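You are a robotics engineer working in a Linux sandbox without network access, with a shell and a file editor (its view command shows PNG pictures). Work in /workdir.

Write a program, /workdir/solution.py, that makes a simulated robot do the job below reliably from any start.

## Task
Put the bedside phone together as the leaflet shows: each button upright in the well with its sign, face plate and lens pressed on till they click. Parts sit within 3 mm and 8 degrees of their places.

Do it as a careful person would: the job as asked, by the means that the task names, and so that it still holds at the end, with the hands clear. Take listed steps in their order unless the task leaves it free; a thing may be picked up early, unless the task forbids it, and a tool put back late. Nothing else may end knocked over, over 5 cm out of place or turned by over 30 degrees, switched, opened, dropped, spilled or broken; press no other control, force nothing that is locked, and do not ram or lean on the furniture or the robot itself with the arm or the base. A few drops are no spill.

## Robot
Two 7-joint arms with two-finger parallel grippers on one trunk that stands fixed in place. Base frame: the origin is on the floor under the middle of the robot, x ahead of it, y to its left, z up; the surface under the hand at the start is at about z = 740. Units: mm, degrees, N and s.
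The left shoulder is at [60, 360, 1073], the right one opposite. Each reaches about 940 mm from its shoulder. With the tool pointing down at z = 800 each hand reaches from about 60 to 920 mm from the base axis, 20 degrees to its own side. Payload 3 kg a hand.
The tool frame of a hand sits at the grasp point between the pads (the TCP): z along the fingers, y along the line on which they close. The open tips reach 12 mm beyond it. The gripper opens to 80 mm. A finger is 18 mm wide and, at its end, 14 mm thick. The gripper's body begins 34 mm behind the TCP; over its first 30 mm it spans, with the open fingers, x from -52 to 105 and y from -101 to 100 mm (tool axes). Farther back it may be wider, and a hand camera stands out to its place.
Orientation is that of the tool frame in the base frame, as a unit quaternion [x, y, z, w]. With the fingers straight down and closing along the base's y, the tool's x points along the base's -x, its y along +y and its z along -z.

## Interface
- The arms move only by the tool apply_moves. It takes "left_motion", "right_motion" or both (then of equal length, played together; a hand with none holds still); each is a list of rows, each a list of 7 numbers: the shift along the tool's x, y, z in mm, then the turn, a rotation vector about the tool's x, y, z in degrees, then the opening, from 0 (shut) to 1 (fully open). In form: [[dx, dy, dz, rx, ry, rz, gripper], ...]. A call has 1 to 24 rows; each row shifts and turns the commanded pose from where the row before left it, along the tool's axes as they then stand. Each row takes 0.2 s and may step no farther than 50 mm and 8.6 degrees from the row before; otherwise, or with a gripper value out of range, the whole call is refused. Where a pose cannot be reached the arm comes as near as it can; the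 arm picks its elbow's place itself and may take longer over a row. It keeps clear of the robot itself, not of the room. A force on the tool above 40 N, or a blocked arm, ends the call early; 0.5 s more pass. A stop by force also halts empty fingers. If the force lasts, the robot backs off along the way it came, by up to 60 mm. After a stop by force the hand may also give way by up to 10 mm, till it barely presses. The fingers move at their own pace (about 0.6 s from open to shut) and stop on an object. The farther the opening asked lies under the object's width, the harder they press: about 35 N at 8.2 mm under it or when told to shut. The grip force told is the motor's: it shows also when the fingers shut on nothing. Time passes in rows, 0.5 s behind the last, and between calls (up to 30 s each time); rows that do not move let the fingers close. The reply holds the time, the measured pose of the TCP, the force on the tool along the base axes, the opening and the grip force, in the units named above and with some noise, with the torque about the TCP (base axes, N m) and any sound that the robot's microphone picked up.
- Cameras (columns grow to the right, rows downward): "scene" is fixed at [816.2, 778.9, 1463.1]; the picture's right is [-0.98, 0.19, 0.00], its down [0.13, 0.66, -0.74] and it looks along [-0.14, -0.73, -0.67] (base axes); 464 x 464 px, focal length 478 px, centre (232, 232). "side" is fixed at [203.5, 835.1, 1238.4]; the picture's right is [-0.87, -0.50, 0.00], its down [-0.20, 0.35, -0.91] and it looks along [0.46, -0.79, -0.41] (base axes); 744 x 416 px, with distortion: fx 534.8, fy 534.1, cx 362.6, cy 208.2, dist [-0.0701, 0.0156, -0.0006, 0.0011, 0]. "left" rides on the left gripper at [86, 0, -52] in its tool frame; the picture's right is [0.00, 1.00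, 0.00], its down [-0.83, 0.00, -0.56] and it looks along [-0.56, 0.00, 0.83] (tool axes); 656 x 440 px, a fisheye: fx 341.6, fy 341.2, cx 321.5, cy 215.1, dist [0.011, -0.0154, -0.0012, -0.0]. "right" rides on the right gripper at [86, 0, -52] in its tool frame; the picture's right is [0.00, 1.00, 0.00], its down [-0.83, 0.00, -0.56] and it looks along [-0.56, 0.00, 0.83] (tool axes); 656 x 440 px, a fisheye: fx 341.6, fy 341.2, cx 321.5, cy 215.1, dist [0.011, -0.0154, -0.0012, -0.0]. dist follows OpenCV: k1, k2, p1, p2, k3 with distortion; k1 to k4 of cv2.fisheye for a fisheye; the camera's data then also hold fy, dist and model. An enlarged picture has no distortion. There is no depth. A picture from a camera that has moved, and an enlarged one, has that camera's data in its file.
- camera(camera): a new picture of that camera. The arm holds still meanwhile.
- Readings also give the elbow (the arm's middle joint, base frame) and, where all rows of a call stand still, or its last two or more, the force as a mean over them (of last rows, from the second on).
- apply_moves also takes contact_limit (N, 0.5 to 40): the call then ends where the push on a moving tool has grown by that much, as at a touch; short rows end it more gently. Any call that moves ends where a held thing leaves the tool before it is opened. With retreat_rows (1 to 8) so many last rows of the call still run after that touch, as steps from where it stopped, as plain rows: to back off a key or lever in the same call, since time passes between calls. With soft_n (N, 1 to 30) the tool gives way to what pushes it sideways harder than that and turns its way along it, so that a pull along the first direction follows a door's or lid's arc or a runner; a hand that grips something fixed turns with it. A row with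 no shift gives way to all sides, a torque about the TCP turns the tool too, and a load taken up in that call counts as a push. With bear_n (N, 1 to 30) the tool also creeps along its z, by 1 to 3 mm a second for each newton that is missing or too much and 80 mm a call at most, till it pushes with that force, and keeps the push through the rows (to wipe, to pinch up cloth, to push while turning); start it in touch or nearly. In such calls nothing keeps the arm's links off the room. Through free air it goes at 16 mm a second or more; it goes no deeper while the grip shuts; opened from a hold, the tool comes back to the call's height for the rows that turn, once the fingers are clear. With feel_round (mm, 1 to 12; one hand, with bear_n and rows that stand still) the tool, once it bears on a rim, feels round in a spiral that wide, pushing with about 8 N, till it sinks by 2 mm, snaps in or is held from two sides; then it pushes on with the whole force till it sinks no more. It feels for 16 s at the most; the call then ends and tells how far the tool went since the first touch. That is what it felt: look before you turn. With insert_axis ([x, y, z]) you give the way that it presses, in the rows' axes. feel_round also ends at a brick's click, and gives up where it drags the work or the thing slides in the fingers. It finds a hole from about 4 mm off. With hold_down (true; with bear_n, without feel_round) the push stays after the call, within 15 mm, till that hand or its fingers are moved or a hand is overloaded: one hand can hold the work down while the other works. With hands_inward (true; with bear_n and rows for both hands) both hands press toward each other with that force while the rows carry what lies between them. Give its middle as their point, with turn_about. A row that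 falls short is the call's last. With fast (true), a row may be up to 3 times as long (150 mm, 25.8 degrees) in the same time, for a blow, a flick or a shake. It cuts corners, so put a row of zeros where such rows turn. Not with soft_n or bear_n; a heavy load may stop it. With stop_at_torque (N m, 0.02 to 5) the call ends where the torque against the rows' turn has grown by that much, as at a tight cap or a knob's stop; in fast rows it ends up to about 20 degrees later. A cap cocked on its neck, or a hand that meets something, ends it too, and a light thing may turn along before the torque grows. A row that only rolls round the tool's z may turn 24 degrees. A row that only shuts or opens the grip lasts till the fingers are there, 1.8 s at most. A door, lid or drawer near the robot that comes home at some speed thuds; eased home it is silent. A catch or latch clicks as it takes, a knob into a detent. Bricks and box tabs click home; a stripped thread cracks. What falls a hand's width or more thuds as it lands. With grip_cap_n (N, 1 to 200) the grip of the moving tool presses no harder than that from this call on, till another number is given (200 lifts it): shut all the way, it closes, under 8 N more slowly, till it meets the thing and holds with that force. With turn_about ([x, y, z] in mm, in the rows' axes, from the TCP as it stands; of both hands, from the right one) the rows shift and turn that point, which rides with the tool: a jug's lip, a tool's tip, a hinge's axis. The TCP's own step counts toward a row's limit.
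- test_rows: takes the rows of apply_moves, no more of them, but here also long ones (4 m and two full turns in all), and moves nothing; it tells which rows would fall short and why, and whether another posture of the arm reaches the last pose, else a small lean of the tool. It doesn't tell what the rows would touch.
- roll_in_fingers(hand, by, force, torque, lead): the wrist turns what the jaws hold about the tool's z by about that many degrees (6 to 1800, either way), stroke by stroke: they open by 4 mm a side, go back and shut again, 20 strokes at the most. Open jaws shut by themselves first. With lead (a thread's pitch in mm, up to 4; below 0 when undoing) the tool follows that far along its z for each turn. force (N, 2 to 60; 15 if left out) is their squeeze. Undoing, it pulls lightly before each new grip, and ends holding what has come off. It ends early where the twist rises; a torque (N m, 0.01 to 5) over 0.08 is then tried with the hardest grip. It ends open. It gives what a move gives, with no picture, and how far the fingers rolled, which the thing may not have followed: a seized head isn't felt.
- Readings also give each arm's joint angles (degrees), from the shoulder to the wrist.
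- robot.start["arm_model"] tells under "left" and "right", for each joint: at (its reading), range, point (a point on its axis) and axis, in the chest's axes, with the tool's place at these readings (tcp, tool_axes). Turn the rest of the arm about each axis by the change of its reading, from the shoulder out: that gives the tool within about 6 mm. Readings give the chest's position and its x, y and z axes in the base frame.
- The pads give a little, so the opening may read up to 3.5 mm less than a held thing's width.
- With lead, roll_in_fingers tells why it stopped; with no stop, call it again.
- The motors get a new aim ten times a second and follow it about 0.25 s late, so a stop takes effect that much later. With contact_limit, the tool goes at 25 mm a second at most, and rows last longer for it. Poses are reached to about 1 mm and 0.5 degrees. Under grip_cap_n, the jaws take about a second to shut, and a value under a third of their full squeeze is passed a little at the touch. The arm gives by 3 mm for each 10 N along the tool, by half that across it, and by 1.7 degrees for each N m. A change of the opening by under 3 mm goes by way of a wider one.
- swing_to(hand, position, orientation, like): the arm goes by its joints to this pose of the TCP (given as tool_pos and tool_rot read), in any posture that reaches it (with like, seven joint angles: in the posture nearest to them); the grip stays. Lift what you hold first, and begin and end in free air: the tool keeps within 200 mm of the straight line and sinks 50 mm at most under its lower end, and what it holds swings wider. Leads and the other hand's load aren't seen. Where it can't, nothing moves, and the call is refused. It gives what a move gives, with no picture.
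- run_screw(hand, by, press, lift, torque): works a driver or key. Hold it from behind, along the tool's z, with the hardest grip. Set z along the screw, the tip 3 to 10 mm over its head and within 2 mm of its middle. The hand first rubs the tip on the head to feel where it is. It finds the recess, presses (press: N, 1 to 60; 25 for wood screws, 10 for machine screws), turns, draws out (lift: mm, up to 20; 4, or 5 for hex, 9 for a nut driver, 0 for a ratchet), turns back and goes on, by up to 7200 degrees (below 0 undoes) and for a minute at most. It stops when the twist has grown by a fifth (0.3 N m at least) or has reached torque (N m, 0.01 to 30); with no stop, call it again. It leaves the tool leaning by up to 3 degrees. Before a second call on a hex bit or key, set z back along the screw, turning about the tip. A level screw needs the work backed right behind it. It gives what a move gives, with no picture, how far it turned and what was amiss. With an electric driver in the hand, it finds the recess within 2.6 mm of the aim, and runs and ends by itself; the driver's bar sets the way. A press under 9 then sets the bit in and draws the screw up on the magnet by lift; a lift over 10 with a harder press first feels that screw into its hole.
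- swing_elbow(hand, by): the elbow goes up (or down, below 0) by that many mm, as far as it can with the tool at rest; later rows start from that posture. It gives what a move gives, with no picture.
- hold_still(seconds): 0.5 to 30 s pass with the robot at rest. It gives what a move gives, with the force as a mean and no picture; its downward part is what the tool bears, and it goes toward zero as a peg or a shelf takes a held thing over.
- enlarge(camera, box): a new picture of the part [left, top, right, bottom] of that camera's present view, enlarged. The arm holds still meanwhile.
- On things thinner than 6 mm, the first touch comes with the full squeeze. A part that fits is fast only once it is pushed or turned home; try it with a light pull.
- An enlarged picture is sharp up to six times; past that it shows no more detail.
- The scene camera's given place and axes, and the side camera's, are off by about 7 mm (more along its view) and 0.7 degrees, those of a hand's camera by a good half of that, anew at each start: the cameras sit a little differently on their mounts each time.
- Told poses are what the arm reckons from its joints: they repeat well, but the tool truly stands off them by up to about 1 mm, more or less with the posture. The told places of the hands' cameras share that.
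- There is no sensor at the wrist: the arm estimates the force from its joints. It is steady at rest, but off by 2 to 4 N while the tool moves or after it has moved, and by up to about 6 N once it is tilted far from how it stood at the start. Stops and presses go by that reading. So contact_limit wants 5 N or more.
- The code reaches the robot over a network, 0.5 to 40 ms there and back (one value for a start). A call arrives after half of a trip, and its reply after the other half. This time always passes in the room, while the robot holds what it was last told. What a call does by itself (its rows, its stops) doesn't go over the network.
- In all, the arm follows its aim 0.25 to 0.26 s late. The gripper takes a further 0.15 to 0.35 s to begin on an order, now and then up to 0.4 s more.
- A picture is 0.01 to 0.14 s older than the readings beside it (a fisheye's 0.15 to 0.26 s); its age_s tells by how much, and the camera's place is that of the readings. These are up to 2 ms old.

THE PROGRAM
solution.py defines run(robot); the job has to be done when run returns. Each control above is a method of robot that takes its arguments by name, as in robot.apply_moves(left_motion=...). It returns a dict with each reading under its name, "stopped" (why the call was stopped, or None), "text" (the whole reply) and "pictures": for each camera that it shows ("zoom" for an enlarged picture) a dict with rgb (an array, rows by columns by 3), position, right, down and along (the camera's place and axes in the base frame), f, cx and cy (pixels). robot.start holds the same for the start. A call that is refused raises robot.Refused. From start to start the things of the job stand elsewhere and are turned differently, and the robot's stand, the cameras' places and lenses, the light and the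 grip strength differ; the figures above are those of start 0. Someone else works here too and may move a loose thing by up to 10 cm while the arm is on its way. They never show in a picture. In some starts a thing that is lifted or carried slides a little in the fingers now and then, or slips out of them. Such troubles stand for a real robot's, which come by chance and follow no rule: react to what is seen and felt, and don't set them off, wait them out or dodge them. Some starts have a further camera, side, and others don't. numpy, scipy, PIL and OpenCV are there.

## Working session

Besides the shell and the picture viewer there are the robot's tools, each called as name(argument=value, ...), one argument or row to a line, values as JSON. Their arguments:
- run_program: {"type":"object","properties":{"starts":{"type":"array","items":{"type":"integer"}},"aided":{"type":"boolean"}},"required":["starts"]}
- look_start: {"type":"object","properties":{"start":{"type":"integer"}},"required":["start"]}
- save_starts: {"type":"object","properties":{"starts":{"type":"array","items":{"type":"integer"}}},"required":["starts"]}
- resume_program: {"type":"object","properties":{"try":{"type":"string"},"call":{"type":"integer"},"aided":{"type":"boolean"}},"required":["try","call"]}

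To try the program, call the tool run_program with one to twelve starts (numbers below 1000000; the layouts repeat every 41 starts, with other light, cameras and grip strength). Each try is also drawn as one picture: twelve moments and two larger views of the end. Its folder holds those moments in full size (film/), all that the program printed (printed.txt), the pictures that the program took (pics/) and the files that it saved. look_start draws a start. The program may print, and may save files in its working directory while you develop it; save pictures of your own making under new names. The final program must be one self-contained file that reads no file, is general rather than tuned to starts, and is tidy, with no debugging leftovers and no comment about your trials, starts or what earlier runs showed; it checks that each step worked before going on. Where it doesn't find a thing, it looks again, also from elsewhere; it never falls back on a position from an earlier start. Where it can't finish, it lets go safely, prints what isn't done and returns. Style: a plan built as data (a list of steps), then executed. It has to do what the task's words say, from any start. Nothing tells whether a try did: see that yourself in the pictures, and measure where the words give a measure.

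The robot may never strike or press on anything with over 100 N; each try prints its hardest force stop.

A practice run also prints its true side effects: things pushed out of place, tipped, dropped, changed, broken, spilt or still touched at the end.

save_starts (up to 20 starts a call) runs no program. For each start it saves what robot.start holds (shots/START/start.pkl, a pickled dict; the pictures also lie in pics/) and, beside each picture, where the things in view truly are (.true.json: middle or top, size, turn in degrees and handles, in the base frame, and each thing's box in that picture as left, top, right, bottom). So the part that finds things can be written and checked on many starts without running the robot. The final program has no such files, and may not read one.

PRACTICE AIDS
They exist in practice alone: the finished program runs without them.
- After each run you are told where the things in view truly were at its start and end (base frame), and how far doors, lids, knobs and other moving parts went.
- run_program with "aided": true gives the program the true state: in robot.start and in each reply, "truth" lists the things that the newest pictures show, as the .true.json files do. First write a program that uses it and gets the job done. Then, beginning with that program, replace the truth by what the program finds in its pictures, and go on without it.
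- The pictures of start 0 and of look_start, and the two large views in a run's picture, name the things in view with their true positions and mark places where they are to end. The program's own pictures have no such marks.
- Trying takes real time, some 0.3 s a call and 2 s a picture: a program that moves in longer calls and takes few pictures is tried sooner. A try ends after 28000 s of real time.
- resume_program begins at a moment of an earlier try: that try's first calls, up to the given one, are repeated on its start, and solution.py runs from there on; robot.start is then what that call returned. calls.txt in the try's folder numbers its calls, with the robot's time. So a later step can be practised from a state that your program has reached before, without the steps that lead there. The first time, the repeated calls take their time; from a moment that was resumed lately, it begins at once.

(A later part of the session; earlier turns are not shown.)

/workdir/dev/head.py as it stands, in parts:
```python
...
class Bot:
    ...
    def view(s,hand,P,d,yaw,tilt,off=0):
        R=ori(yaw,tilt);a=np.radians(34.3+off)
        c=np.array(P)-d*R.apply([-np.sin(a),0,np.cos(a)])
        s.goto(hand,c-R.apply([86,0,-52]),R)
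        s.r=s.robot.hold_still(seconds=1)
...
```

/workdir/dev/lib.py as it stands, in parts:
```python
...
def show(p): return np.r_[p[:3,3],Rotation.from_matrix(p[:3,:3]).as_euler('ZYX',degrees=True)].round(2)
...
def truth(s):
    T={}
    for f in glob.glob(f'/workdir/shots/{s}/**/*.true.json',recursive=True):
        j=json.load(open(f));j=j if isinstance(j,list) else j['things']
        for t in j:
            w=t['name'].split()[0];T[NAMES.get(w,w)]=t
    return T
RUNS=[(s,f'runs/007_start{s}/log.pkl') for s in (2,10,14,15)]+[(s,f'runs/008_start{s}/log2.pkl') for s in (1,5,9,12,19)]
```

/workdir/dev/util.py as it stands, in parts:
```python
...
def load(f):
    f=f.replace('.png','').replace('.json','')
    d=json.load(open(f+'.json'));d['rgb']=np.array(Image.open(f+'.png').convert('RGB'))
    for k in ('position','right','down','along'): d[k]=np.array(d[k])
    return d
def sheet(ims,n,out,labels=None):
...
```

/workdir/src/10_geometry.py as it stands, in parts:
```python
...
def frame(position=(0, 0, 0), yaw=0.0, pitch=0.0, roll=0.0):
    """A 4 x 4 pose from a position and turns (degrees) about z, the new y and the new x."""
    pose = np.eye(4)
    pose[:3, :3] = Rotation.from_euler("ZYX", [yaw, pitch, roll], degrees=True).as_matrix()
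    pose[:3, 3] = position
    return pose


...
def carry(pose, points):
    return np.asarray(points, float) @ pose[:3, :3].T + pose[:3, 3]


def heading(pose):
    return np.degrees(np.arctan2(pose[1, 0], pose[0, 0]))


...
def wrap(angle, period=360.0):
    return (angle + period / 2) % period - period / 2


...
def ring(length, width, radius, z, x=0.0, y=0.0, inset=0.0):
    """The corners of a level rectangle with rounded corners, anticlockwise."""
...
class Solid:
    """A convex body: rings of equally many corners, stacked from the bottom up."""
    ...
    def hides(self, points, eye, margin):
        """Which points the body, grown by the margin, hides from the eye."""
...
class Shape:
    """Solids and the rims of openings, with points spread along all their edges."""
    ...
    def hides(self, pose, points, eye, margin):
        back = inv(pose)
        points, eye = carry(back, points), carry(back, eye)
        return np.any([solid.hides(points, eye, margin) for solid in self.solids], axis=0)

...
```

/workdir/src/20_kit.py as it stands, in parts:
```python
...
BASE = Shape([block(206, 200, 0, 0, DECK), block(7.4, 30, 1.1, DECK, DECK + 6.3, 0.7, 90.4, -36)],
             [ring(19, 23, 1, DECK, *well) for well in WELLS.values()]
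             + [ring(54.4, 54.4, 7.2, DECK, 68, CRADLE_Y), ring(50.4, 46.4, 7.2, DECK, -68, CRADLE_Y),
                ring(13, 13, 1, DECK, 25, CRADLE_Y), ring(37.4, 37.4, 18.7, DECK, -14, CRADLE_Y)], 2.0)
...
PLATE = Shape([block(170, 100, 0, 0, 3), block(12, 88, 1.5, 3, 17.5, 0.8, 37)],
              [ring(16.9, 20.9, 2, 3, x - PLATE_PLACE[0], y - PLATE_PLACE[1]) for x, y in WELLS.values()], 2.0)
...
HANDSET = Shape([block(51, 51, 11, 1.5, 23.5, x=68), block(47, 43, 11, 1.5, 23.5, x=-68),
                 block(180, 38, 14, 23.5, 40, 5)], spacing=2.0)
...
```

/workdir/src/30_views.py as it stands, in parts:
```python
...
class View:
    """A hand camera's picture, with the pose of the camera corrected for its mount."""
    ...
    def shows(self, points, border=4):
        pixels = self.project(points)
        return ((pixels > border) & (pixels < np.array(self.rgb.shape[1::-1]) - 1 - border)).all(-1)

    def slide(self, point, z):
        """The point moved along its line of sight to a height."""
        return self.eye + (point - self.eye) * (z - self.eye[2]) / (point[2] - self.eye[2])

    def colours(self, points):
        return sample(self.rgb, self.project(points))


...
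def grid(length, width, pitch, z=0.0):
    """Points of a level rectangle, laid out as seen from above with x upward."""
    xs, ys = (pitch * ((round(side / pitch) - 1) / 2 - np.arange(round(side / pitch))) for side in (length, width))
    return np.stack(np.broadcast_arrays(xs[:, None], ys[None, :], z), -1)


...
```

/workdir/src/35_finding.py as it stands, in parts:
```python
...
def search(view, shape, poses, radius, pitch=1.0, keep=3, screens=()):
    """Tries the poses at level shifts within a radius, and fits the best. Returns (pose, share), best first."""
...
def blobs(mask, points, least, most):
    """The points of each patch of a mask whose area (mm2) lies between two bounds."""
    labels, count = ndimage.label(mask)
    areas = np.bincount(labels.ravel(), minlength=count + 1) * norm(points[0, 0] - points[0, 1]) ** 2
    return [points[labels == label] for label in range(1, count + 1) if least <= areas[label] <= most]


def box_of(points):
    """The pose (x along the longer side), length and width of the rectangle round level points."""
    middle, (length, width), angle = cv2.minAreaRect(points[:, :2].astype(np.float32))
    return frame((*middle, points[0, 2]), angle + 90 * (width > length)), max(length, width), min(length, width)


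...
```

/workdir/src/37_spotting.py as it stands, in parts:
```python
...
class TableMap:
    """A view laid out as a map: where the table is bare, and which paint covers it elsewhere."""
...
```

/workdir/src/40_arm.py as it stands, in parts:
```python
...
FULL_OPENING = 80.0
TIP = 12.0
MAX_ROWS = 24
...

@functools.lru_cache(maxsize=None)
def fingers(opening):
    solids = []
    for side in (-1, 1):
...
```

View /workdir/pics/a.png

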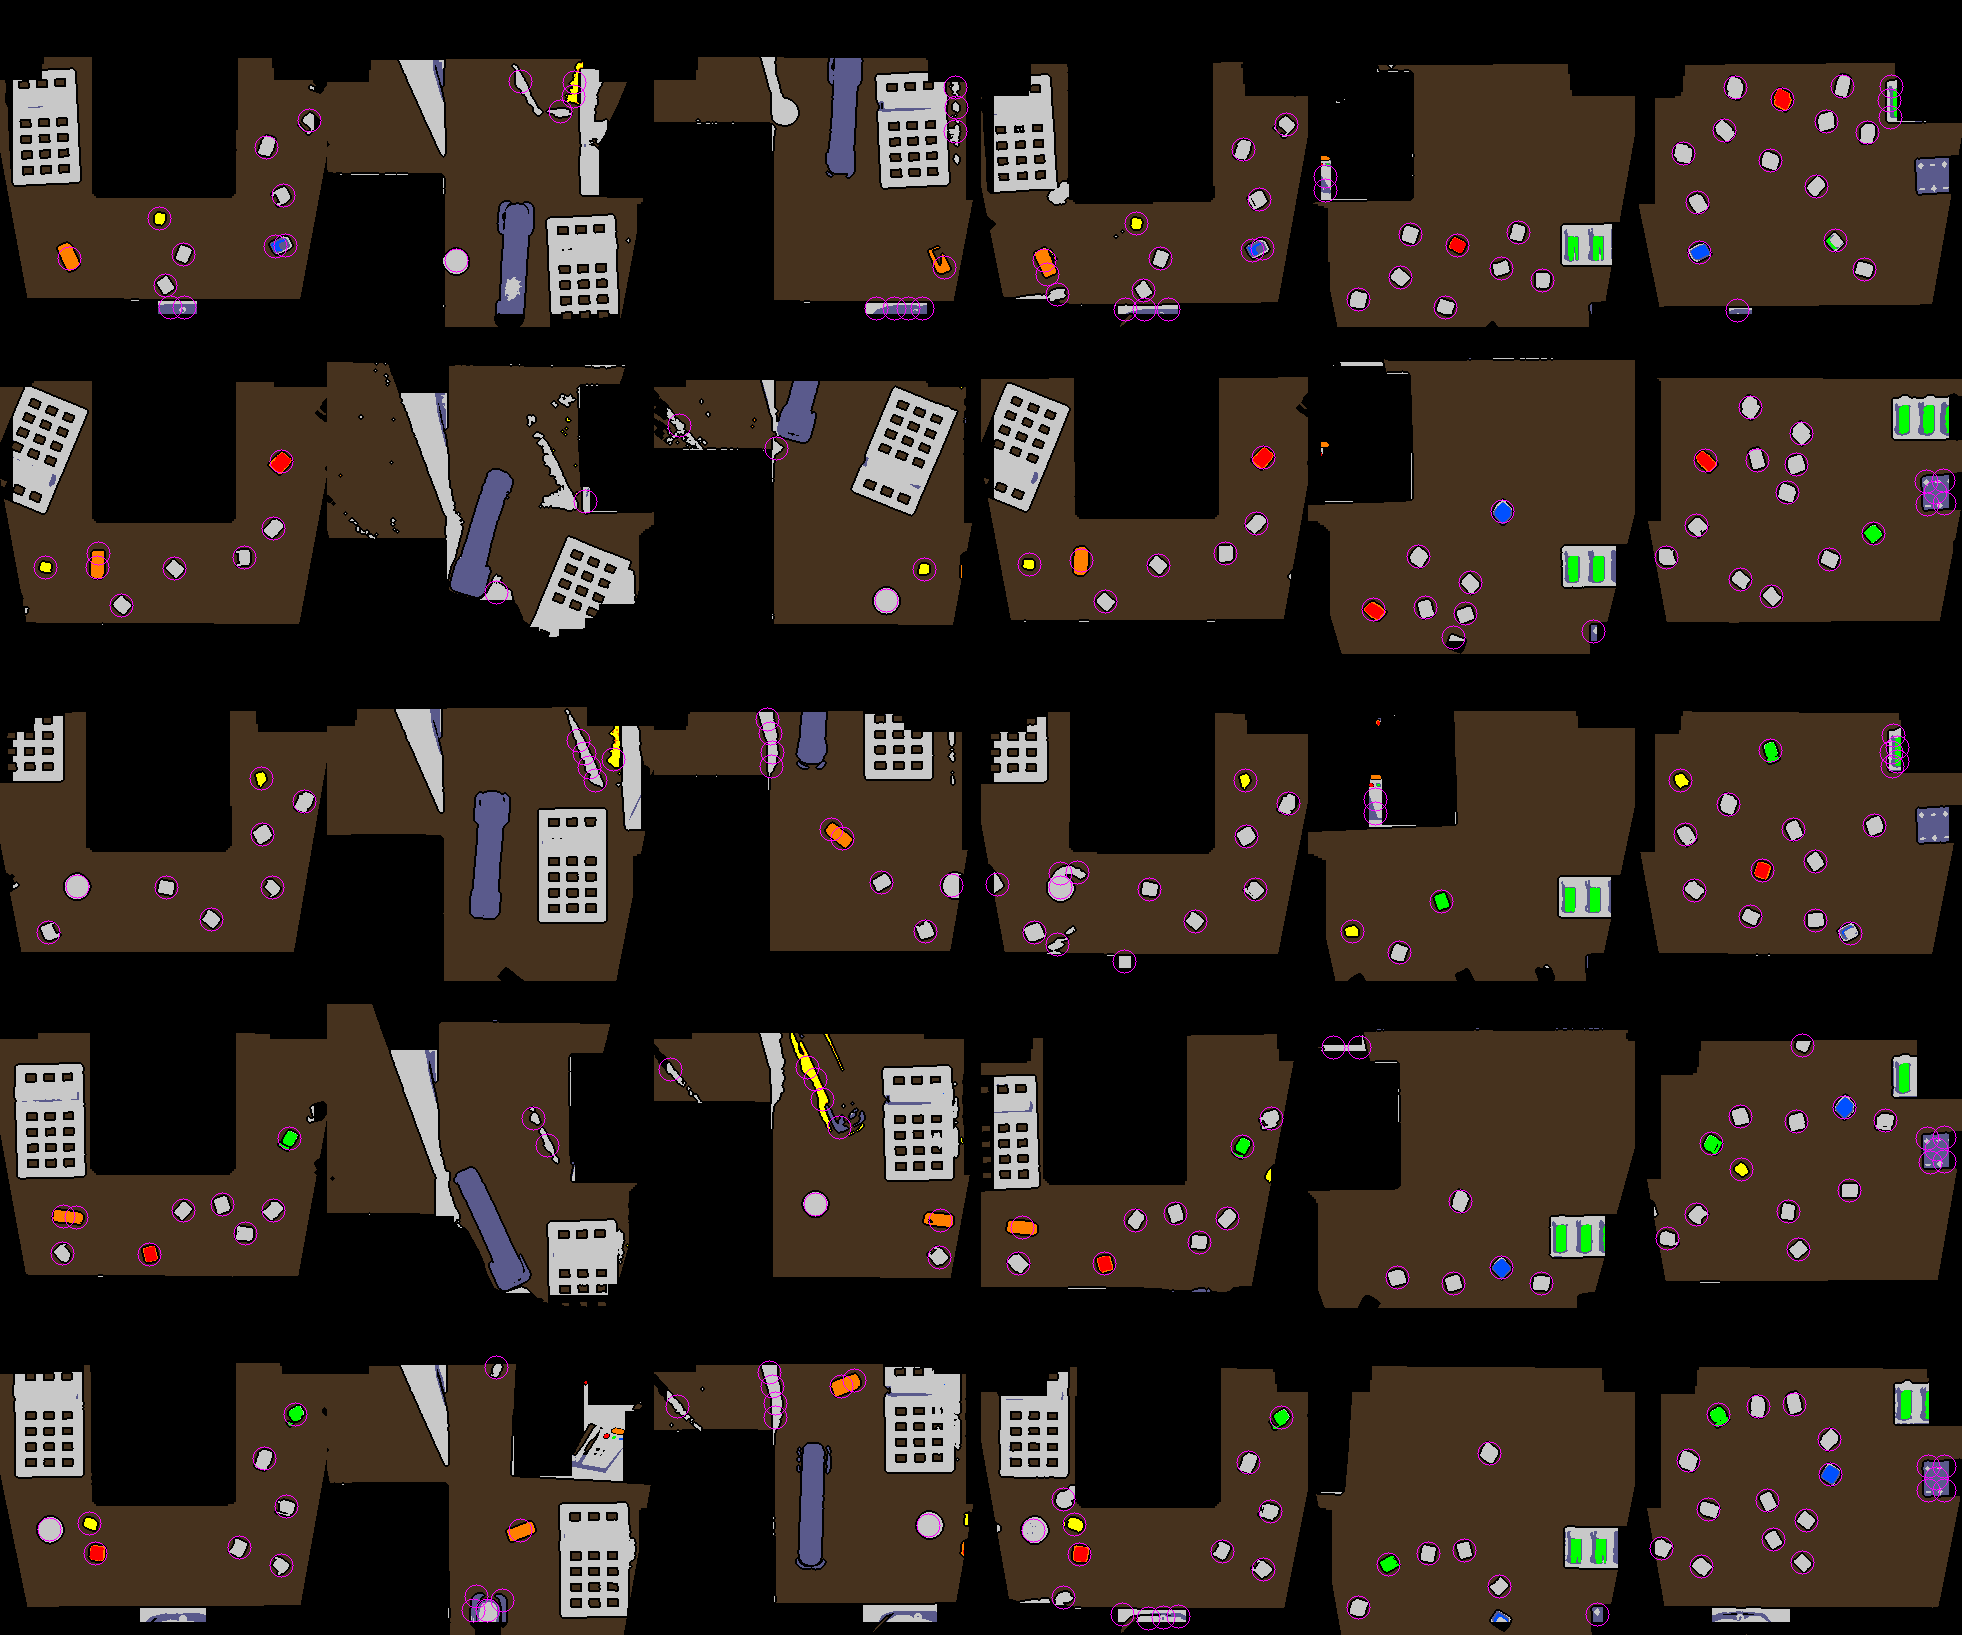

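```bash
cd /workdir && cat > dev/a.py <<'E'
from lib import *
ims=[]
for s,r in RUNS:
    log,cal=pickle.load(open(r,'rb'));T=truth(s);c=np.array(T['hook']['centre'])
    for t,h,P,p in [x for x in log if x[0]=='tile']:
        m,b=cal[h];v=View(p,m)
        if v.shows(c,15):
            M=TableMap(v,np.r_[c[:2],740],120,[(BASE,b,3)]);n=len(M.points)//2
            print(s,h,M.change[n-1:n+2,n-1:n+2].mean((0,1)),M.things[n,n],v.colours(c[None])[0])
            ims.append(v.colours(grid(100,100,.6)+c))
sheet(ims,8,'pics/a.png')
E
python dev/a.py
```

```text
2 left [ 0.37  0.32 -0.35] True [230.5  179.72  65.12]
2 right [ 0.53  0.49 -0.11] True [235.06 189.39  70.03]
10 left [ 0.13  0.05 -0.98] True [169.09 124.98  30.7 ]
10 left [ 0.29  0.26 -0.12] True [224.91 174.81  86.  ]
10 right [ 0.06 -0.03 -1.23] True [140.11 103.25  18.5 ]
14 left [-0.07 -0.16 -1.42] True [153.29 126.17  22.16]
14 right [ 0.01 -0.07 -1.28] True [201.28 164.75  39.95]
14 right [ 0.03 -0.06 -1.41] True [182.85 146.99  30.64]
14 right [-0.09 -0.21 -1.77] True [163.23 121.94   2.87]
15 right [ 0.23  0.17 -1.07] True [150.42 118.37  21.16]
15 right [ 0.21  0.15 -1.33] True [140.95 111.94   9.38]
1 left [ 0.41  0.36 -0.73] True [190.22 147.29  28.29]
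1 right [ 0.43  0.43 -0.76] True [143.14 112.8    7.16]
5 left [ 0.21  0.18 -0.13] True [214.04 177.75 101.  ]
9 left [ 0.23  0.19 -0.35] True [215.91 173.09  91.39]
9 left [ 0.16  0.1  -0.5 ] True [239.44 187.88  72.2 ]
9 right [ 0.26  0.23 -0.72] True [147.2  114.47  22.07]
12 left [ 0.23  0.18 -0.85] True [166.48 127.23  19.98]
12 right [-0.09 -0.2  -1.72] True [165.06 122.42  13.44]
12 right [ 0.29  0.26 -0.09] True [216.99 175.    84.  ]
12 right [ 0.12  0.06 -1.38] True [198.65 150.9   18.24]
19 left [-0.01 -0.1  -1.67] True [129.27 108.74  11.52]
19 left [ 0.17  0.12 -0.39] True [168.16 147.07  63.5 ]
19 left [ 0.06 -0.01 -0.88] True [149.27 130.21  38.39]
19 right [ 0.21  0.13 -1.12] True [170.49 140.76  26.01]
```

View /workdir/pics/a.png

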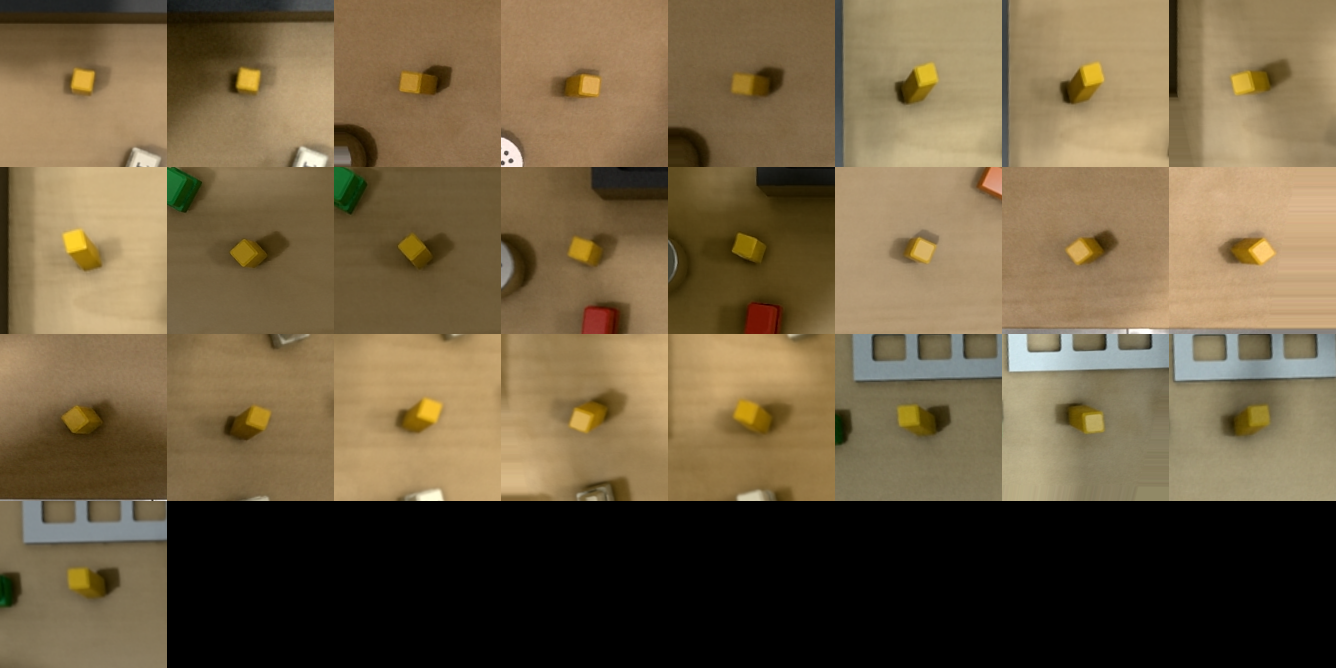

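```bash
cd /workdir && cat > src/37_spotting.py <<'E'
WOOD = np.array([200.0, 163.0, 112.0])
HUES = {"red": 2, "orange": 27, "yellow": 45, "green": 130, "blue": 218}


def paints_of(colours):
    """The name of the paint of each colour in a table."""
    hue, saturation, _ = cv2.split(cv2.cvtColor(colours.astype(np.float32), cv2.COLOR_RGB2HSV))
    nearest = np.abs(wrap(hue[..., None] - list(HUES.values()))).argmin(-1)
    return np.where(saturation > 0.36, np.array(list(HUES))[nearest], "grey")


def smooth_over(values, known, spread):
    """The known cells of a map, blurred and spread over the others."""
    weights = np.where(known, 1, 1e-4).astype(np.float32)
    values = np.where(known[..., None], values, np.median(values[known], axis=0)) * weights[..., None]
    return cv2.GaussianBlur(values, (0, 0), spread) / cv2.GaussianBlur(weights, (0, 0), spread)[..., None]


class TableMap:
    """A view laid out as a map: where the table is bare, and which paint covers it elsewhere."""

    PITCH, HEIGHT = 1.5, 12.0

    def __init__(self, view, middle, radius, screens):
        self.points = grid(2 * radius, 2 * radius, self.PITCH, self.HEIGHT) + middle
        ground = view.slide(self.points.reshape(-1, 3), middle[2])
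        self.seen = view.shows(self.points)
        for shape, pose, margin in screens:
            self.seen &= ~shape.hides(pose, ground, view.eye, margin).reshape(self.seen.shape)
        logs = np.log(cv2.GaussianBlur(view.colours(self.points), (0, 0), 0.8) + 8)
        warmth = logs[..., 0] - logs[..., 2]
        wood = np.abs(warmth - np.percentile(warmth, 80)) < 0.22
        for spread in (30, 15):
            change = logs - smooth_over(logs, wood, spread)
            red, green, blue = np.moveaxis(change, 2, 0)
            pale = blue - red > 0.15
            warm = ndimage.binary_closing((red - green > 0.3) | (red - blue + red.clip(None, 0.15) > 0.35))
            wood = ~ndimage.binary_dilation(pale | warm, iterations=2)
        covered = pale | warm | ~self.seen
        self.bare = self.seen & wood
        self.things = self.seen & covered & ~ndimage.grey_opening(covered, 47, mode="constant", cval=1)
        self.paints = paints_of(np.exp(change) * WOOD)
        self.paints[pale & ~warm] = "grey"
        self.dark = self.seen & (red < -0.7)

    def spots(self):
        """(point, paint, radius, length of its patch) for each place where a small part may lie."""
        patches, _ = ndimage.label(ndimage.binary_opening(self.things, iterations=2))
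        found = []
        for paint in np.unique(self.paints[self.things]):
            depth = ndimage.distance_transform_edt((patches > 0) & (self.paints == paint)) * self.PITCH
            depth = ndimage.gaussian_filter(depth, 1.5) * (patches > 0)
            while depth.max() > 3:
                cell = np.unravel_index(depth.argmax(), depth.shape)
                box, length, _ = box_of(self.points[patches == patches[cell]])
                found.append((box[:3, 3] if length < 48 else self.points[cell], str(paint), depth.max(), length))
                depth[(norm(self.points - self.points[cell], axis=2) < 21) | (patches == patches[cell]) & (length < 48)] = 0
        return found

    def plates(self):
        """Rough poses of grey sheets with windows."""
        sheet = ndimage.binary_closing(self.things & (self.paints == "grey") & ~self.dark, iterations=9)
        return [box_of(patch)[0] for patch in blobs(ndimage.binary_opening(sheet, iterations=16), self.points, 8000, 26000)]

    def handsets(self):
        """Rough poses of long dark things."""
        dark = ndimage.binary_fill_holes(self.dark & self.things)
        boxes = [box_of(patch) for patch in blobs(ndimage.binary_opening(dark, iterations=9), self.points, 3500, 13000)]
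        return [pose for pose, length, width in boxes if length > 2 * width]


E
python - <<'E'
s=open('src/30_views.py').read()
s=s.replace('''    def slide(self, point, z):
        """The point moved along its line of sight to a height."""
        return self.eye + (point - self.eye) * (z - self.eye[2]) / (point[2] - self.eye[2])''','''    def slide(self, points, z):
        """The points moved along their lines of sight to a height."""
        return self.eye + (points - self.eye) * (z - self.eye[2]) / (points[..., 2:] - self.eye[2])''')
open('src/30_views.py','w').write(s)
s=open('src/40_arm.py').read()
s=s.replace('''

@functools.lru_cache''','''PADS = Shape([Solid(*(ring(width, thick, 0, z, 0, side * (FULL_OPENING + thick) / 2)
                      for width, thick, z in ((11.2, 9, -TIP), (17.5, 9, -9.1), (17.5, 8.6, 5.8))))
              for side in (-1, 1)], spacing=0.25)


@functools.lru_cache''',1).replace('TIP = 12.0','TIP = 12.2')
open('src/40_arm.py','w').write(s)
E
cat > dev/d1.py <<'E'
from lib import *
import time
ims=[]
for s,r in RUNS:
    log,cal=pickle.load(open(r,'rb'));T=truth(s);got={};extra=[];big=[]
    for t,h,P,p in [x for x in log if x[0]=='tile']:
        m,b=cal[h];v=View(p,m);mid=v.slide(v.eye+v.pose[:3,2],b[2,3])
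        t0=time.time()
        M=TableMap(v,mid,260,[(BASE,b,3),(fingers(80),P,3)]);S=M.spots();dt=time.time()-t0
        for x,pt,d,l in S:
            if l>48: continue
            for k,tt in T.items():
                e=norm(x[:2]-tt['centre'][:2])
                if e<15: got.setdefault(k,[]).append((pt,round(e)));break
            else: extra.append(f'{pt}{d:.0f}')
        for nm,sh,c,z in(('P',PLATE,M.plates(),3),('H',HANDSET,M.handsets(),30)):
            for q in c:
                x=v.slide(q[:3,3],b[2,3]+z)
                R=[search(v,sh,[frame((*x[:2],b[2,3]),heading(q)+a+f) for a in range(-12,13,3)],24,2,keep=1,screens=[(BASE,b,1)]) for f in(0,180)]
                R=sorted([x[0] for x in R if x],key=lambda x:-x[1])
                big.append(f'{nm}{show(R[0][0])[[0,1,3]].round()} {R[0][1]:.2f}/{R[-1][1]:.2f}')
    print(s,round(dt,2),'missing',[k for k in T if k not in got],got['hook'],max(e[1] for v in got.values() for e in v),*extra);print('   ',*big)
E
python dev/d1.py
```

```text
2 0.29 missing [] [('yellow', 2), ('yellow', 2)] 8 orange9 grey17 grey7 grey6 grey6 orange7 grey5 orange9 grey3
    P[628. 254.   3.] 0.69/0.38 P[626. 254.   3.] 0.71/0.40 H[638. 363.  -3.] 0.60/0.40 P[625. 257.   4.] 0.65/0.37
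10 0.31 missing [] [('yellow', 1), ('yellow', 2), ('yellow', 1)] 3 orange8 grey9 grey5 grey16 grey6 grey3 orange9 grey3
    P[780. 217. 157.] 0.69/0.35 H[886. 359. 164.] 0.32/0.28 P[778. 218. 158.] 0.69/0.39 P[778. 219. 158.] 0.62/0.35
14 0.26 missing [] [('yellow', 2), ('yellow', 1), ('yellow', 2), ('yellow', 1)] 8 grey16 grey11 orange8 grey7 grey3
    P[766. 266.   0.] 0.70/0.38 H[776. 395.  -4.] 0.69/0.46 P[729. 233. -90.] 0.28/0.23
15 0.28 missing [] [('yellow', 7), ('yellow', 1)] 11 orange7 grey16 orange5 orange8
    P[800. 294.   1.] 0.67/0.39 P[1058.  499.   34.] 0.14/0.13 P[880. 370. 109.] 0.14/0.13 H[ 869.  437. -156.] 0.51/0.37 H[ 868.  436. -156.] 0.52/0.36 P[797. 294.   2.] 0.64/0.38
1 0.31 missing [] [('yellow', 0), ('yellow', 3), ('yellow', 2)] 7 grey16 grey15 orange7 grey17 orange10 grey16 grey12 grey7 grey6 grey6
    P[649. 245.   1.] 0.68/0.40 P[652. 242.   1.] 0.70/0.40 P[652. 244.   1.] 0.68/0.42 H[508. 407.  -2.] 0.63/0.49 P[652. 245.  -0.] 0.65/0.37
5 0.28 missing [] [('yellow', 1)] 5 grey16 orange8 grey16 orange8 yellow4
    P[796. 194. 173.] 0.61/0.42 P[799. 193. 173.] 0.71/0.39 P[797. 195. 173.] 0.60/0.37 H[705. 346. 157.] 0.58/0.27 P[796. 195. 173.] 0.66/0.40
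9 0.28 missing [] [('yellow', 0), ('yellow', 1), ('yellow', 2)] 8 grey6 orange9 grey16 grey7 grey4 orange9 orange5 orange8
    P[780. 309.   6.] 0.61/0.37 H[833. 442.  14.] 0.57/0.40 P[781. 310.   6.] 0.66/0.39 H[833. 441.  14.] 0.51/0.37 P[779. 310.   6.] 0.65/0.42
12 0.33 missing [] [('yellow', 3), ('yellow', 3), ('yellow', 1)] 7 grey15 orange8 grey6 grey4 orange7 orange8 grey6
    P[710. 166.   1.] 0.67/0.40 P[706. 165.   1.] 0.69/0.42 P[709. 166.   2.] 0.65/0.40
19 0.32 missing [] [('yellow', 2), ('yellow', 1), ('yellow', 2)] 9 grey16 orange7 grey5 grey4 grey3 orange7 grey16 orange8 grey6 yellow3
    P[741. 196.   1.] 0.69/0.39 P[742. 194.   1.] 0.70/0.38 H[794. 352. -27.] 0.59/0.42 P[741. 195.   2.] 0.67/0.38 H[787. 355. -27.] 0.36/0.25 P[743. 192.   1.] 0.68/0.38
```

```bash
cd /workdir && cat > dev/a.py <<'E'
from lib import *
ims=[]
for s,r in RUNS:
    if s not in(10,12): continue
    log,cal=pickle.load(open(r,'rb'))
    for t,h,P,p in [x for x in log if x[0]=='tile'][1:3]:
        m,b=cal[h];v=View(p,m);mid=v.slide(v.eye+v.pose[:3,2],b[2,3])
        M=TableMap(v,mid,260,[(BASE,b,3),(fingers(80),P,3)])
        ims+=[v.colours(M.points),np.dstack([M.things,M.dark,M.bare])*200]
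sheet(ims,4,'pics/a.png')
E
python dev/a.py
```

```text
(no output)
```

View /workdir/pics/a.png

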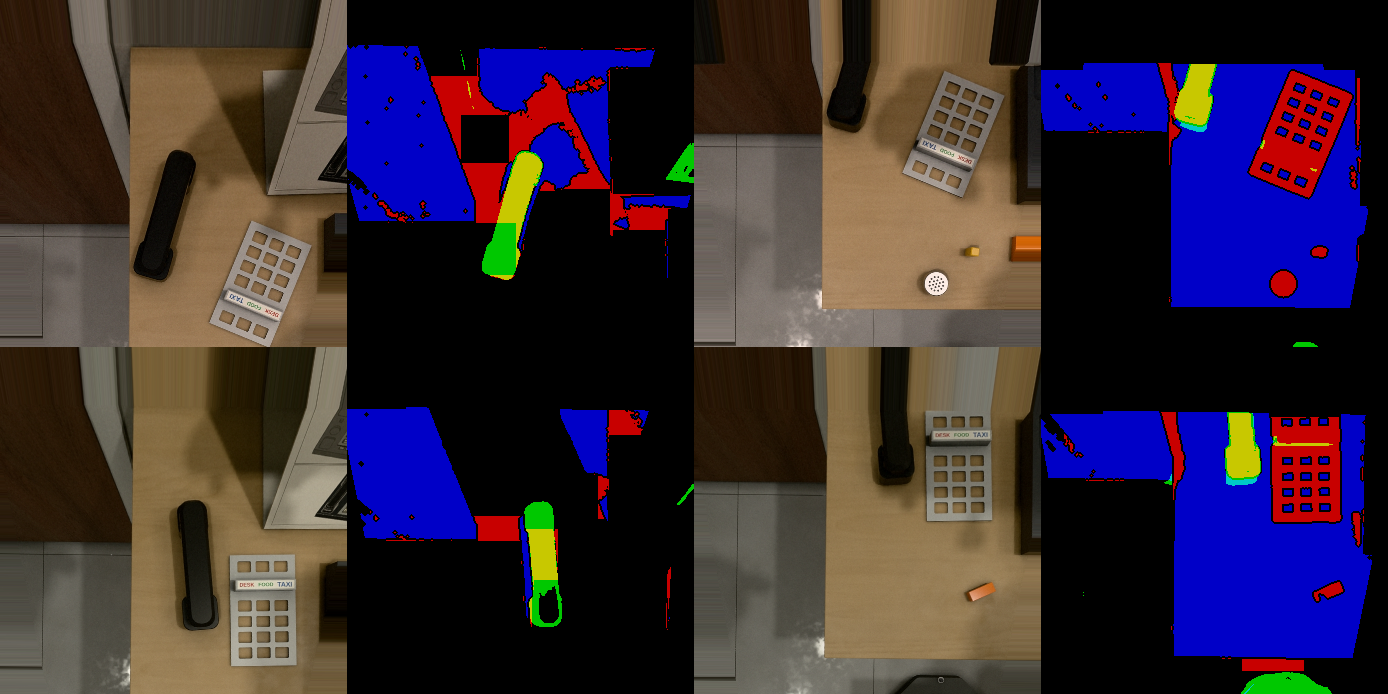

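```bash
cd /workdir && python - <<'E'
s=open('src/37_spotting.py').read()
a=s.index("        logs = np.log(");b=s.index("        covered = pale")
s=s[:a]+'''        colours = cv2.GaussianBlur(view.colours(self.points), (0, 0), 0.8)
        logs, warmth = np.log(colours + 8), (colours[..., 0] - colours[..., 2]) * self.seen
        change = logs - np.median(logs[warmth >= np.percentile(warmth, 85)], axis=0)
        self.shade, green, blue = np.moveaxis(change, 2, 0)
        tinted = self.seen & (self.shade - green < 0.12)
        wood = tinted & (np.abs(self.shade - blue) < 0.22)
        for spread in (30, 15):
            change = logs - smooth_over(logs, wood & tinted, spread)
            red, green, blue = np.moveaxis(change, 2, 0)
            pale = blue - red > 0.15
            warm = ndimage.binary_closing((red - green > 0.3) | (red - blue + red.clip(None, 0.15) > 0.35))
            wood = ~ndimage.binary_dilation(pale | warm, iterations=2)
'''+s[b:]
s=s.replace("        self.dark = self.seen & (red < -0.7)\n","        self.pale = self.seen & pale\n")
s=s.replace('''self.things & (self.paints == "grey") & ~self.dark''','''self.things & self.pale & (self.shade > -0.9)''')
a=s.index("        dark = ndimage.binary_fill");b=s.index("        return [pose for pose, length")
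s=s[:a]+'''        boxes = []
        for dark in (self.things & (self.shade < -0.7), self.pale & (self.shade < -1.2)):
            dark = ndimage.binary_opening(ndimage.binary_fill_holes(dark), iterations=9)
            boxes += [box_of(patch) for patch in blobs(dark, self.points, 3500, 13000)]
'''+s[b:]
open('src/37_spotting.py','w').write(s)
E
python dev/d1.py | sed 's/P\[[^]]*\] 0.[67][0-9]\/0.[0-9]*/P/g'
```

```text
2 0.27 missing [] [('yellow', 2), ('yellow', 2)] 8 orange9 grey16 yellow4 grey16 grey5 orange7 grey8 orange9 grey3
    P P H[639. 363.  -3.] 0.64/0.50 P H[638. 363.  -3.] 0.60/0.40 H[638. 363.  -3.] 0.60/0.40 P
10 0.29 missing [] [('yellow', 1), ('yellow', 2), ('yellow', 1)] 3 orange8 grey14 grey5 orange4 orange3 grey16 grey6 orange5 orange4 orange3 orange9 grey3
    P P H[875. 362. 164.] 0.48/0.34 H[875. 362. 164.] 0.48/0.34 P P
14 0.28 missing [] [('yellow', 2), ('yellow', 1), ('yellow', 2), ('yellow', 1)] 8 grey16 grey10 grey4 orange8 grey7 grey3
    P H[776. 395.  -4.] 0.69/0.46 H[776. 395.  -4.] 0.69/0.46
15 0.28 missing [] [('yellow', 7), ('yellow', 1)] 11 orange7 grey12 grey7 grey6 grey6 grey4 grey3 grey16 grey5 grey4 orange7 orange8
    P P[824. 295.   1.] 0.42/0.31 P P
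1 0.28 missing [] [('yellow', 0), ('yellow', 3), ('yellow', 3)] 7 grey16 grey15 grey3 orange7 orange3 grey17 grey5 orange10 grey10 grey7 grey7 grey5 grey5 grey6
    P P P H[508. 407.  -2.] 0.63/0.49 H[508. 407.  -2.] 0.63/0.49 P
5 0.27 missing [] [('yellow', 1)] 5 grey16 orange8 grey3 grey3 grey5 grey16 orange8
    P P P H[705. 346. 157.] 0.58/0.27 H[705. 346. 157.] 0.58/0.27 P
9 0.28 missing [] [('yellow', 0), ('yellow', 1), ('yellow', 2)] 8 grey6 orange9 grey16 grey6 orange3 orange9 orange5 orange8
    P P H[833. 442.  14.] 0.57/0.40 H[833. 442.  14.] 0.57/0.40 P H[833. 441.  14.] 0.51/0.32 H[833. 441.  14.] 0.51/0.32 P
12 0.35 missing [] [('yellow', 3), ('yellow', 3), ('yellow', 1)] 7 grey15 orange8 grey6 grey5 grey6 orange7 orange8 grey5
    P P H[ 770.  271. -175.] 0.60/0.44 H[ 770.  271. -175.] 0.60/0.42 P P
19 0.29 missing [] [('yellow', 2), ('yellow', 1), ('yellow', 2)] 9 grey16 orange7 grey6 grey5 grey3 grey6 orange7 grey16 orange8 grey6
    P P H[794. 352. -27.] 0.59/0.42 H[794. 352. -27.] 0.59/0.42 P H[787. 355. 153.] 0.35/0.24 H[787. 355. 153.] 0.35/0.24 P
```

```bash
cd /workdir && python - <<'E'
s=open('src/37_spotting.py').read()
a=s.index("    def plates(self)")
s=s[:a]+'''    def slabs(self, shape, dark):
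        """Rough poses of pale or dark rectangles of a large part's size that stand out from what is round them."""
        feature = (self.shade / -1.5).clip(0, 1) * (self.seen & ~self.bare) if dark else self.things & self.pale
        feature = cv2.blur(feature.astype(np.float32), (3, 3))[::3, ::3]
        patch, yaws = grid(238.5, 238.5, 3 * self.PITCH), range(0, 180, 6)
        scores = []
        for yaw in yaws:
            beyond = (np.abs(carry(frame(yaw=-yaw), patch)) - shape.size / 2)[..., :2].max(-1)
            inside, margin = beyond < -3, (beyond > 0) & (beyond < 12)
            scores.append(cv2.filter2D(feature, -1, inside / inside.sum() - margin / margin.sum(),
                                       borderType=cv2.BORDER_CONSTANT))
        best = np.max(scores, axis=0)
        peaks = np.argwhere((best > 0.25) & (best == ndimage.maximum_filter(best, 25)))
        return [frame(self.points[3 * row, 3 * column], yaws[np.argmax(scores, axis=0)[row, column]])
                for row, column in sorted(peaks, key=lambda peak: -best[tuple(peak)])[:2]]


'''
open('src/37_spotting.py','w').write(s)
s=open('dev/d1.py').read()
s=s.replace("M.plates()","M.slabs(PLATE,0)").replace("M.handsets()","M.slabs(HANDSET,1)")
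open('dev/d1.py','w').write(s)
E
python dev/d1.py | sed 's/P\[[^]]*\] 0.[67][0-9]\/0.[0-9]*/P/g' | grep -v missing; sed -i 's/(10,12)/(15,)/' dev/a.py; python dev/a.py
```

```text
    P H[346.  80.  89.] 0.20/0.20 P P H[639. 363.  -3.] 0.64/0.50 H[835. 249. 180.] 0.28/0.27 P P[632. 351. 176.] 0.14/0.14 H[638. 363.  -3.] 0.60/0.40 H[347. 298.  90.] 0.21/0.20 P H[348.  58. -90.] 0.19/0.19 H[553. 268.   2.] 0.19/0.18 P[ 657. -418.  -87.] 0.17/0.16 H[832. -47.   6.] 0.19/0.19 H[836. -47.   6.] 0.19/0.18 H[ 346. -162.   91.] 0.21/0.19 H[ 656. -455.   91.] 0.23/0.16
    P P P[1012.  468.   -0.] 0.23/0.22 H[875. 362. 164.] 0.48/0.22 H[1016.  100.  171.] 0.21/0.19 P P[ 846.  408. -174.] 0.16/0.15 H[875. 363. 165.] 0.40/0.30 H[849. 519.  96.] 0.18/0.17 P P[ 821. -501.   -4.] 0.17/0.14 P[ 770. -491.  180.] 0.20/0.16 H[ 817. -533.  -90.] 0.23/0.21 H[ 954.  -94. -141.] 0.18/0.15 P[ 768. -504. -175.] 0.17/0.16 P[ 770. -508.    8.] 0.14/0.13 H[ 804. -480.  -90.] 0.22/0.14 H[ 677. -481.  -64.] 0.15/0.12
    P[763. 263. -11.] 0.17/0.13 P[762. 263. -13.] 0.20/0.13 H[396. -12.  90.] 0.25/0.15 P P[774. 426.  -7.] 0.17/0.15 H[776. 395.  -4.] 0.69/0.47 H[802. 560. -90.] 0.26/0.25 P[729. 267. -90.] 0.22/0.17 P[730. 337.  88.] 0.20/0.20 H[774. 397.  -4.] 0.59/0.38 H[774. 397.  -4.] 0.59/0.38 P[727. 252. -79.] 0.15/0.14 P[727. 253. -78.] 0.13/0.13 H[403.  62. -89.] 0.22/0.21 P[ 666. -431.  -12.] 0.13/0.13 H[901. -83.  36.] 0.21/0.20 H[ 703. -472.  -90.] 0.28/0.19 H[ 396. -203.   90.] 0.18/0.17
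    P P[824. 295.   1.] 0.42/0.31 P[824. 295.   1.] 0.42/0.30 H[ 869.  437. -156.] 0.51/0.34 P H[ 862.  433. -156.] 0.39/0.36 H[822. 613. -88.] 0.19/0.17 P H[540.  28. -90.] 0.30/0.30 P[ 864. -380.  -13.] 0.15/0.13 H[ 851. -354.   99.] 0.14/0.14 H[ 861. -431.  -89.] 0.20/0.19 H[ 859. -433.   91.] 0.24/0.19 H[ 544. -153.  -90.] 0.18/0.17
    P P H[343.  77.  87.] 0.15/0.15 P P[874. 234. 170.] 0.23/0.21 H[760. 558.  90.] 0.24/0.16 H[550. 404.  -2.] 0.39/0.39 P P H[508. 407.  -2.] 0.63/0.49 H[347. 297. -89.] 0.23/0.19 P H[346.  65. -89.] 0.18/0.18 P[ 624. -462. -168.] 0.16/0.15 P[ 623. -471. -169.] 0.17/0.15 H[ 613. -438. -180.] 0.19/0.16 P[ 616. -458. -176.] 0.19/0.18 H[ 347. -154.  -91.] 0.22/0.22 H[ 653. -456.  -89.] 0.19/0.19
    P H[ 497. -111.  -90.] 0.24/0.22 P P[1009.  469.    1.] 0.24/0.23 H[706. 345. 157.] 0.76/0.60 H[1015.  115.  173.] 0.19/0.18 P[797. 195. 173.] 0.59/0.43 P[701. 344. 166.] 0.14/0.13 H[705. 346. 157.] 0.59/0.27 H[796. 435.   0.] 0.20/0.17 P P[ 829. -497.  165.] 0.15/0.15 P[ 772. -488.  168.] 0.14/0.13 H[ 808. -458.  -80.] 0.16/0.15 H[ 817. -534.   89.] 0.24/0.23 P[ 769. -511. -171.] 0.17/0.16 H[ 807. -488.   95.] 0.17/0.15 H[ 761. -513.  170.] 0.16/0.16
    P P P[1011.  568.   -0.] 0.22/0.22 H[833. 442.  14.] 0.57/0.40 H[1020.  305.  164.] 0.22/0.15 P P[ 844.  468. -165.] 0.19/0.19 H[819. 438.  14.] 0.36/0.21 H[800. 534. 180.] 0.20/0.20 P P[ 844. -354.  -90.] 0.21/0.15 H[1009.    0.    9.] 0.23/0.21 H[ 805. -406.  -90.] 0.20/0.20 H[ 804. -391.   95.] 0.19/0.17 H[ 761. -414.  168.] 0.16/0.16
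    P P H[375. -32. -81.] 0.15/0.14 P P[924. 417.  -0.] 0.23/0.23 H[ 770.  271. -175.] 0.60/0.44 H[803. 463. -90.] 0.23/0.23 P P H[394. 203.  89.] 0.21/0.20 H[674. 458. -89.] 0.21/0.17 P P[465.  16.   5.] 0.15/0.13 H[400.  24. -87.] 0.17/0.14 P[ 754. -509. -102.] 0.15/0.13 H[ 929. -137.    5.] 0.20/0.20 H[ 923. -141.    6.] 0.19/0.19 P[ 664. -541.    2.] 0.18/0.17 H[ 706. -574.  -92.] 0.22/0.19 H[ 397. -253.   91.] 0.26/0.25
    P H[445. -71.  90.] 0.18/0.16 P P[975. 470.  -0.] 0.23/0.22 H[794. 352. -27.] 0.59/0.42 H[941. 153.  -9.] 0.20/0.20 P P[799. 380. 154.] 0.20/0.19 H[793. 352. -27.] 0.50/0.22 H[445. 249. -90.] 0.26/0.24 P H[446.  12. -90.] 0.19/0.18 P[ 772. -504.   -3.] 0.16/0.13 P[ 721. -519. -178.] 0.19/0.14 H[ 709. -492.  180.] 0.19/0.18 P[ 720. -516. -171.] 0.17/0.15 H[ 752. -491.  -83.] 0.17/0.13 H[ 447. -201.   90.] 0.23/0.18Traceback (most recent call last):
  File "/workdir/dev/a.py", line 9, in <module>
    ims+=[v.colours(M.points),np.dstack([M.things,M.dark,M.bare])*200]
                                                  ^^^^^^
AttributeError: 'TableMap' object has no attribute 'dark'
```

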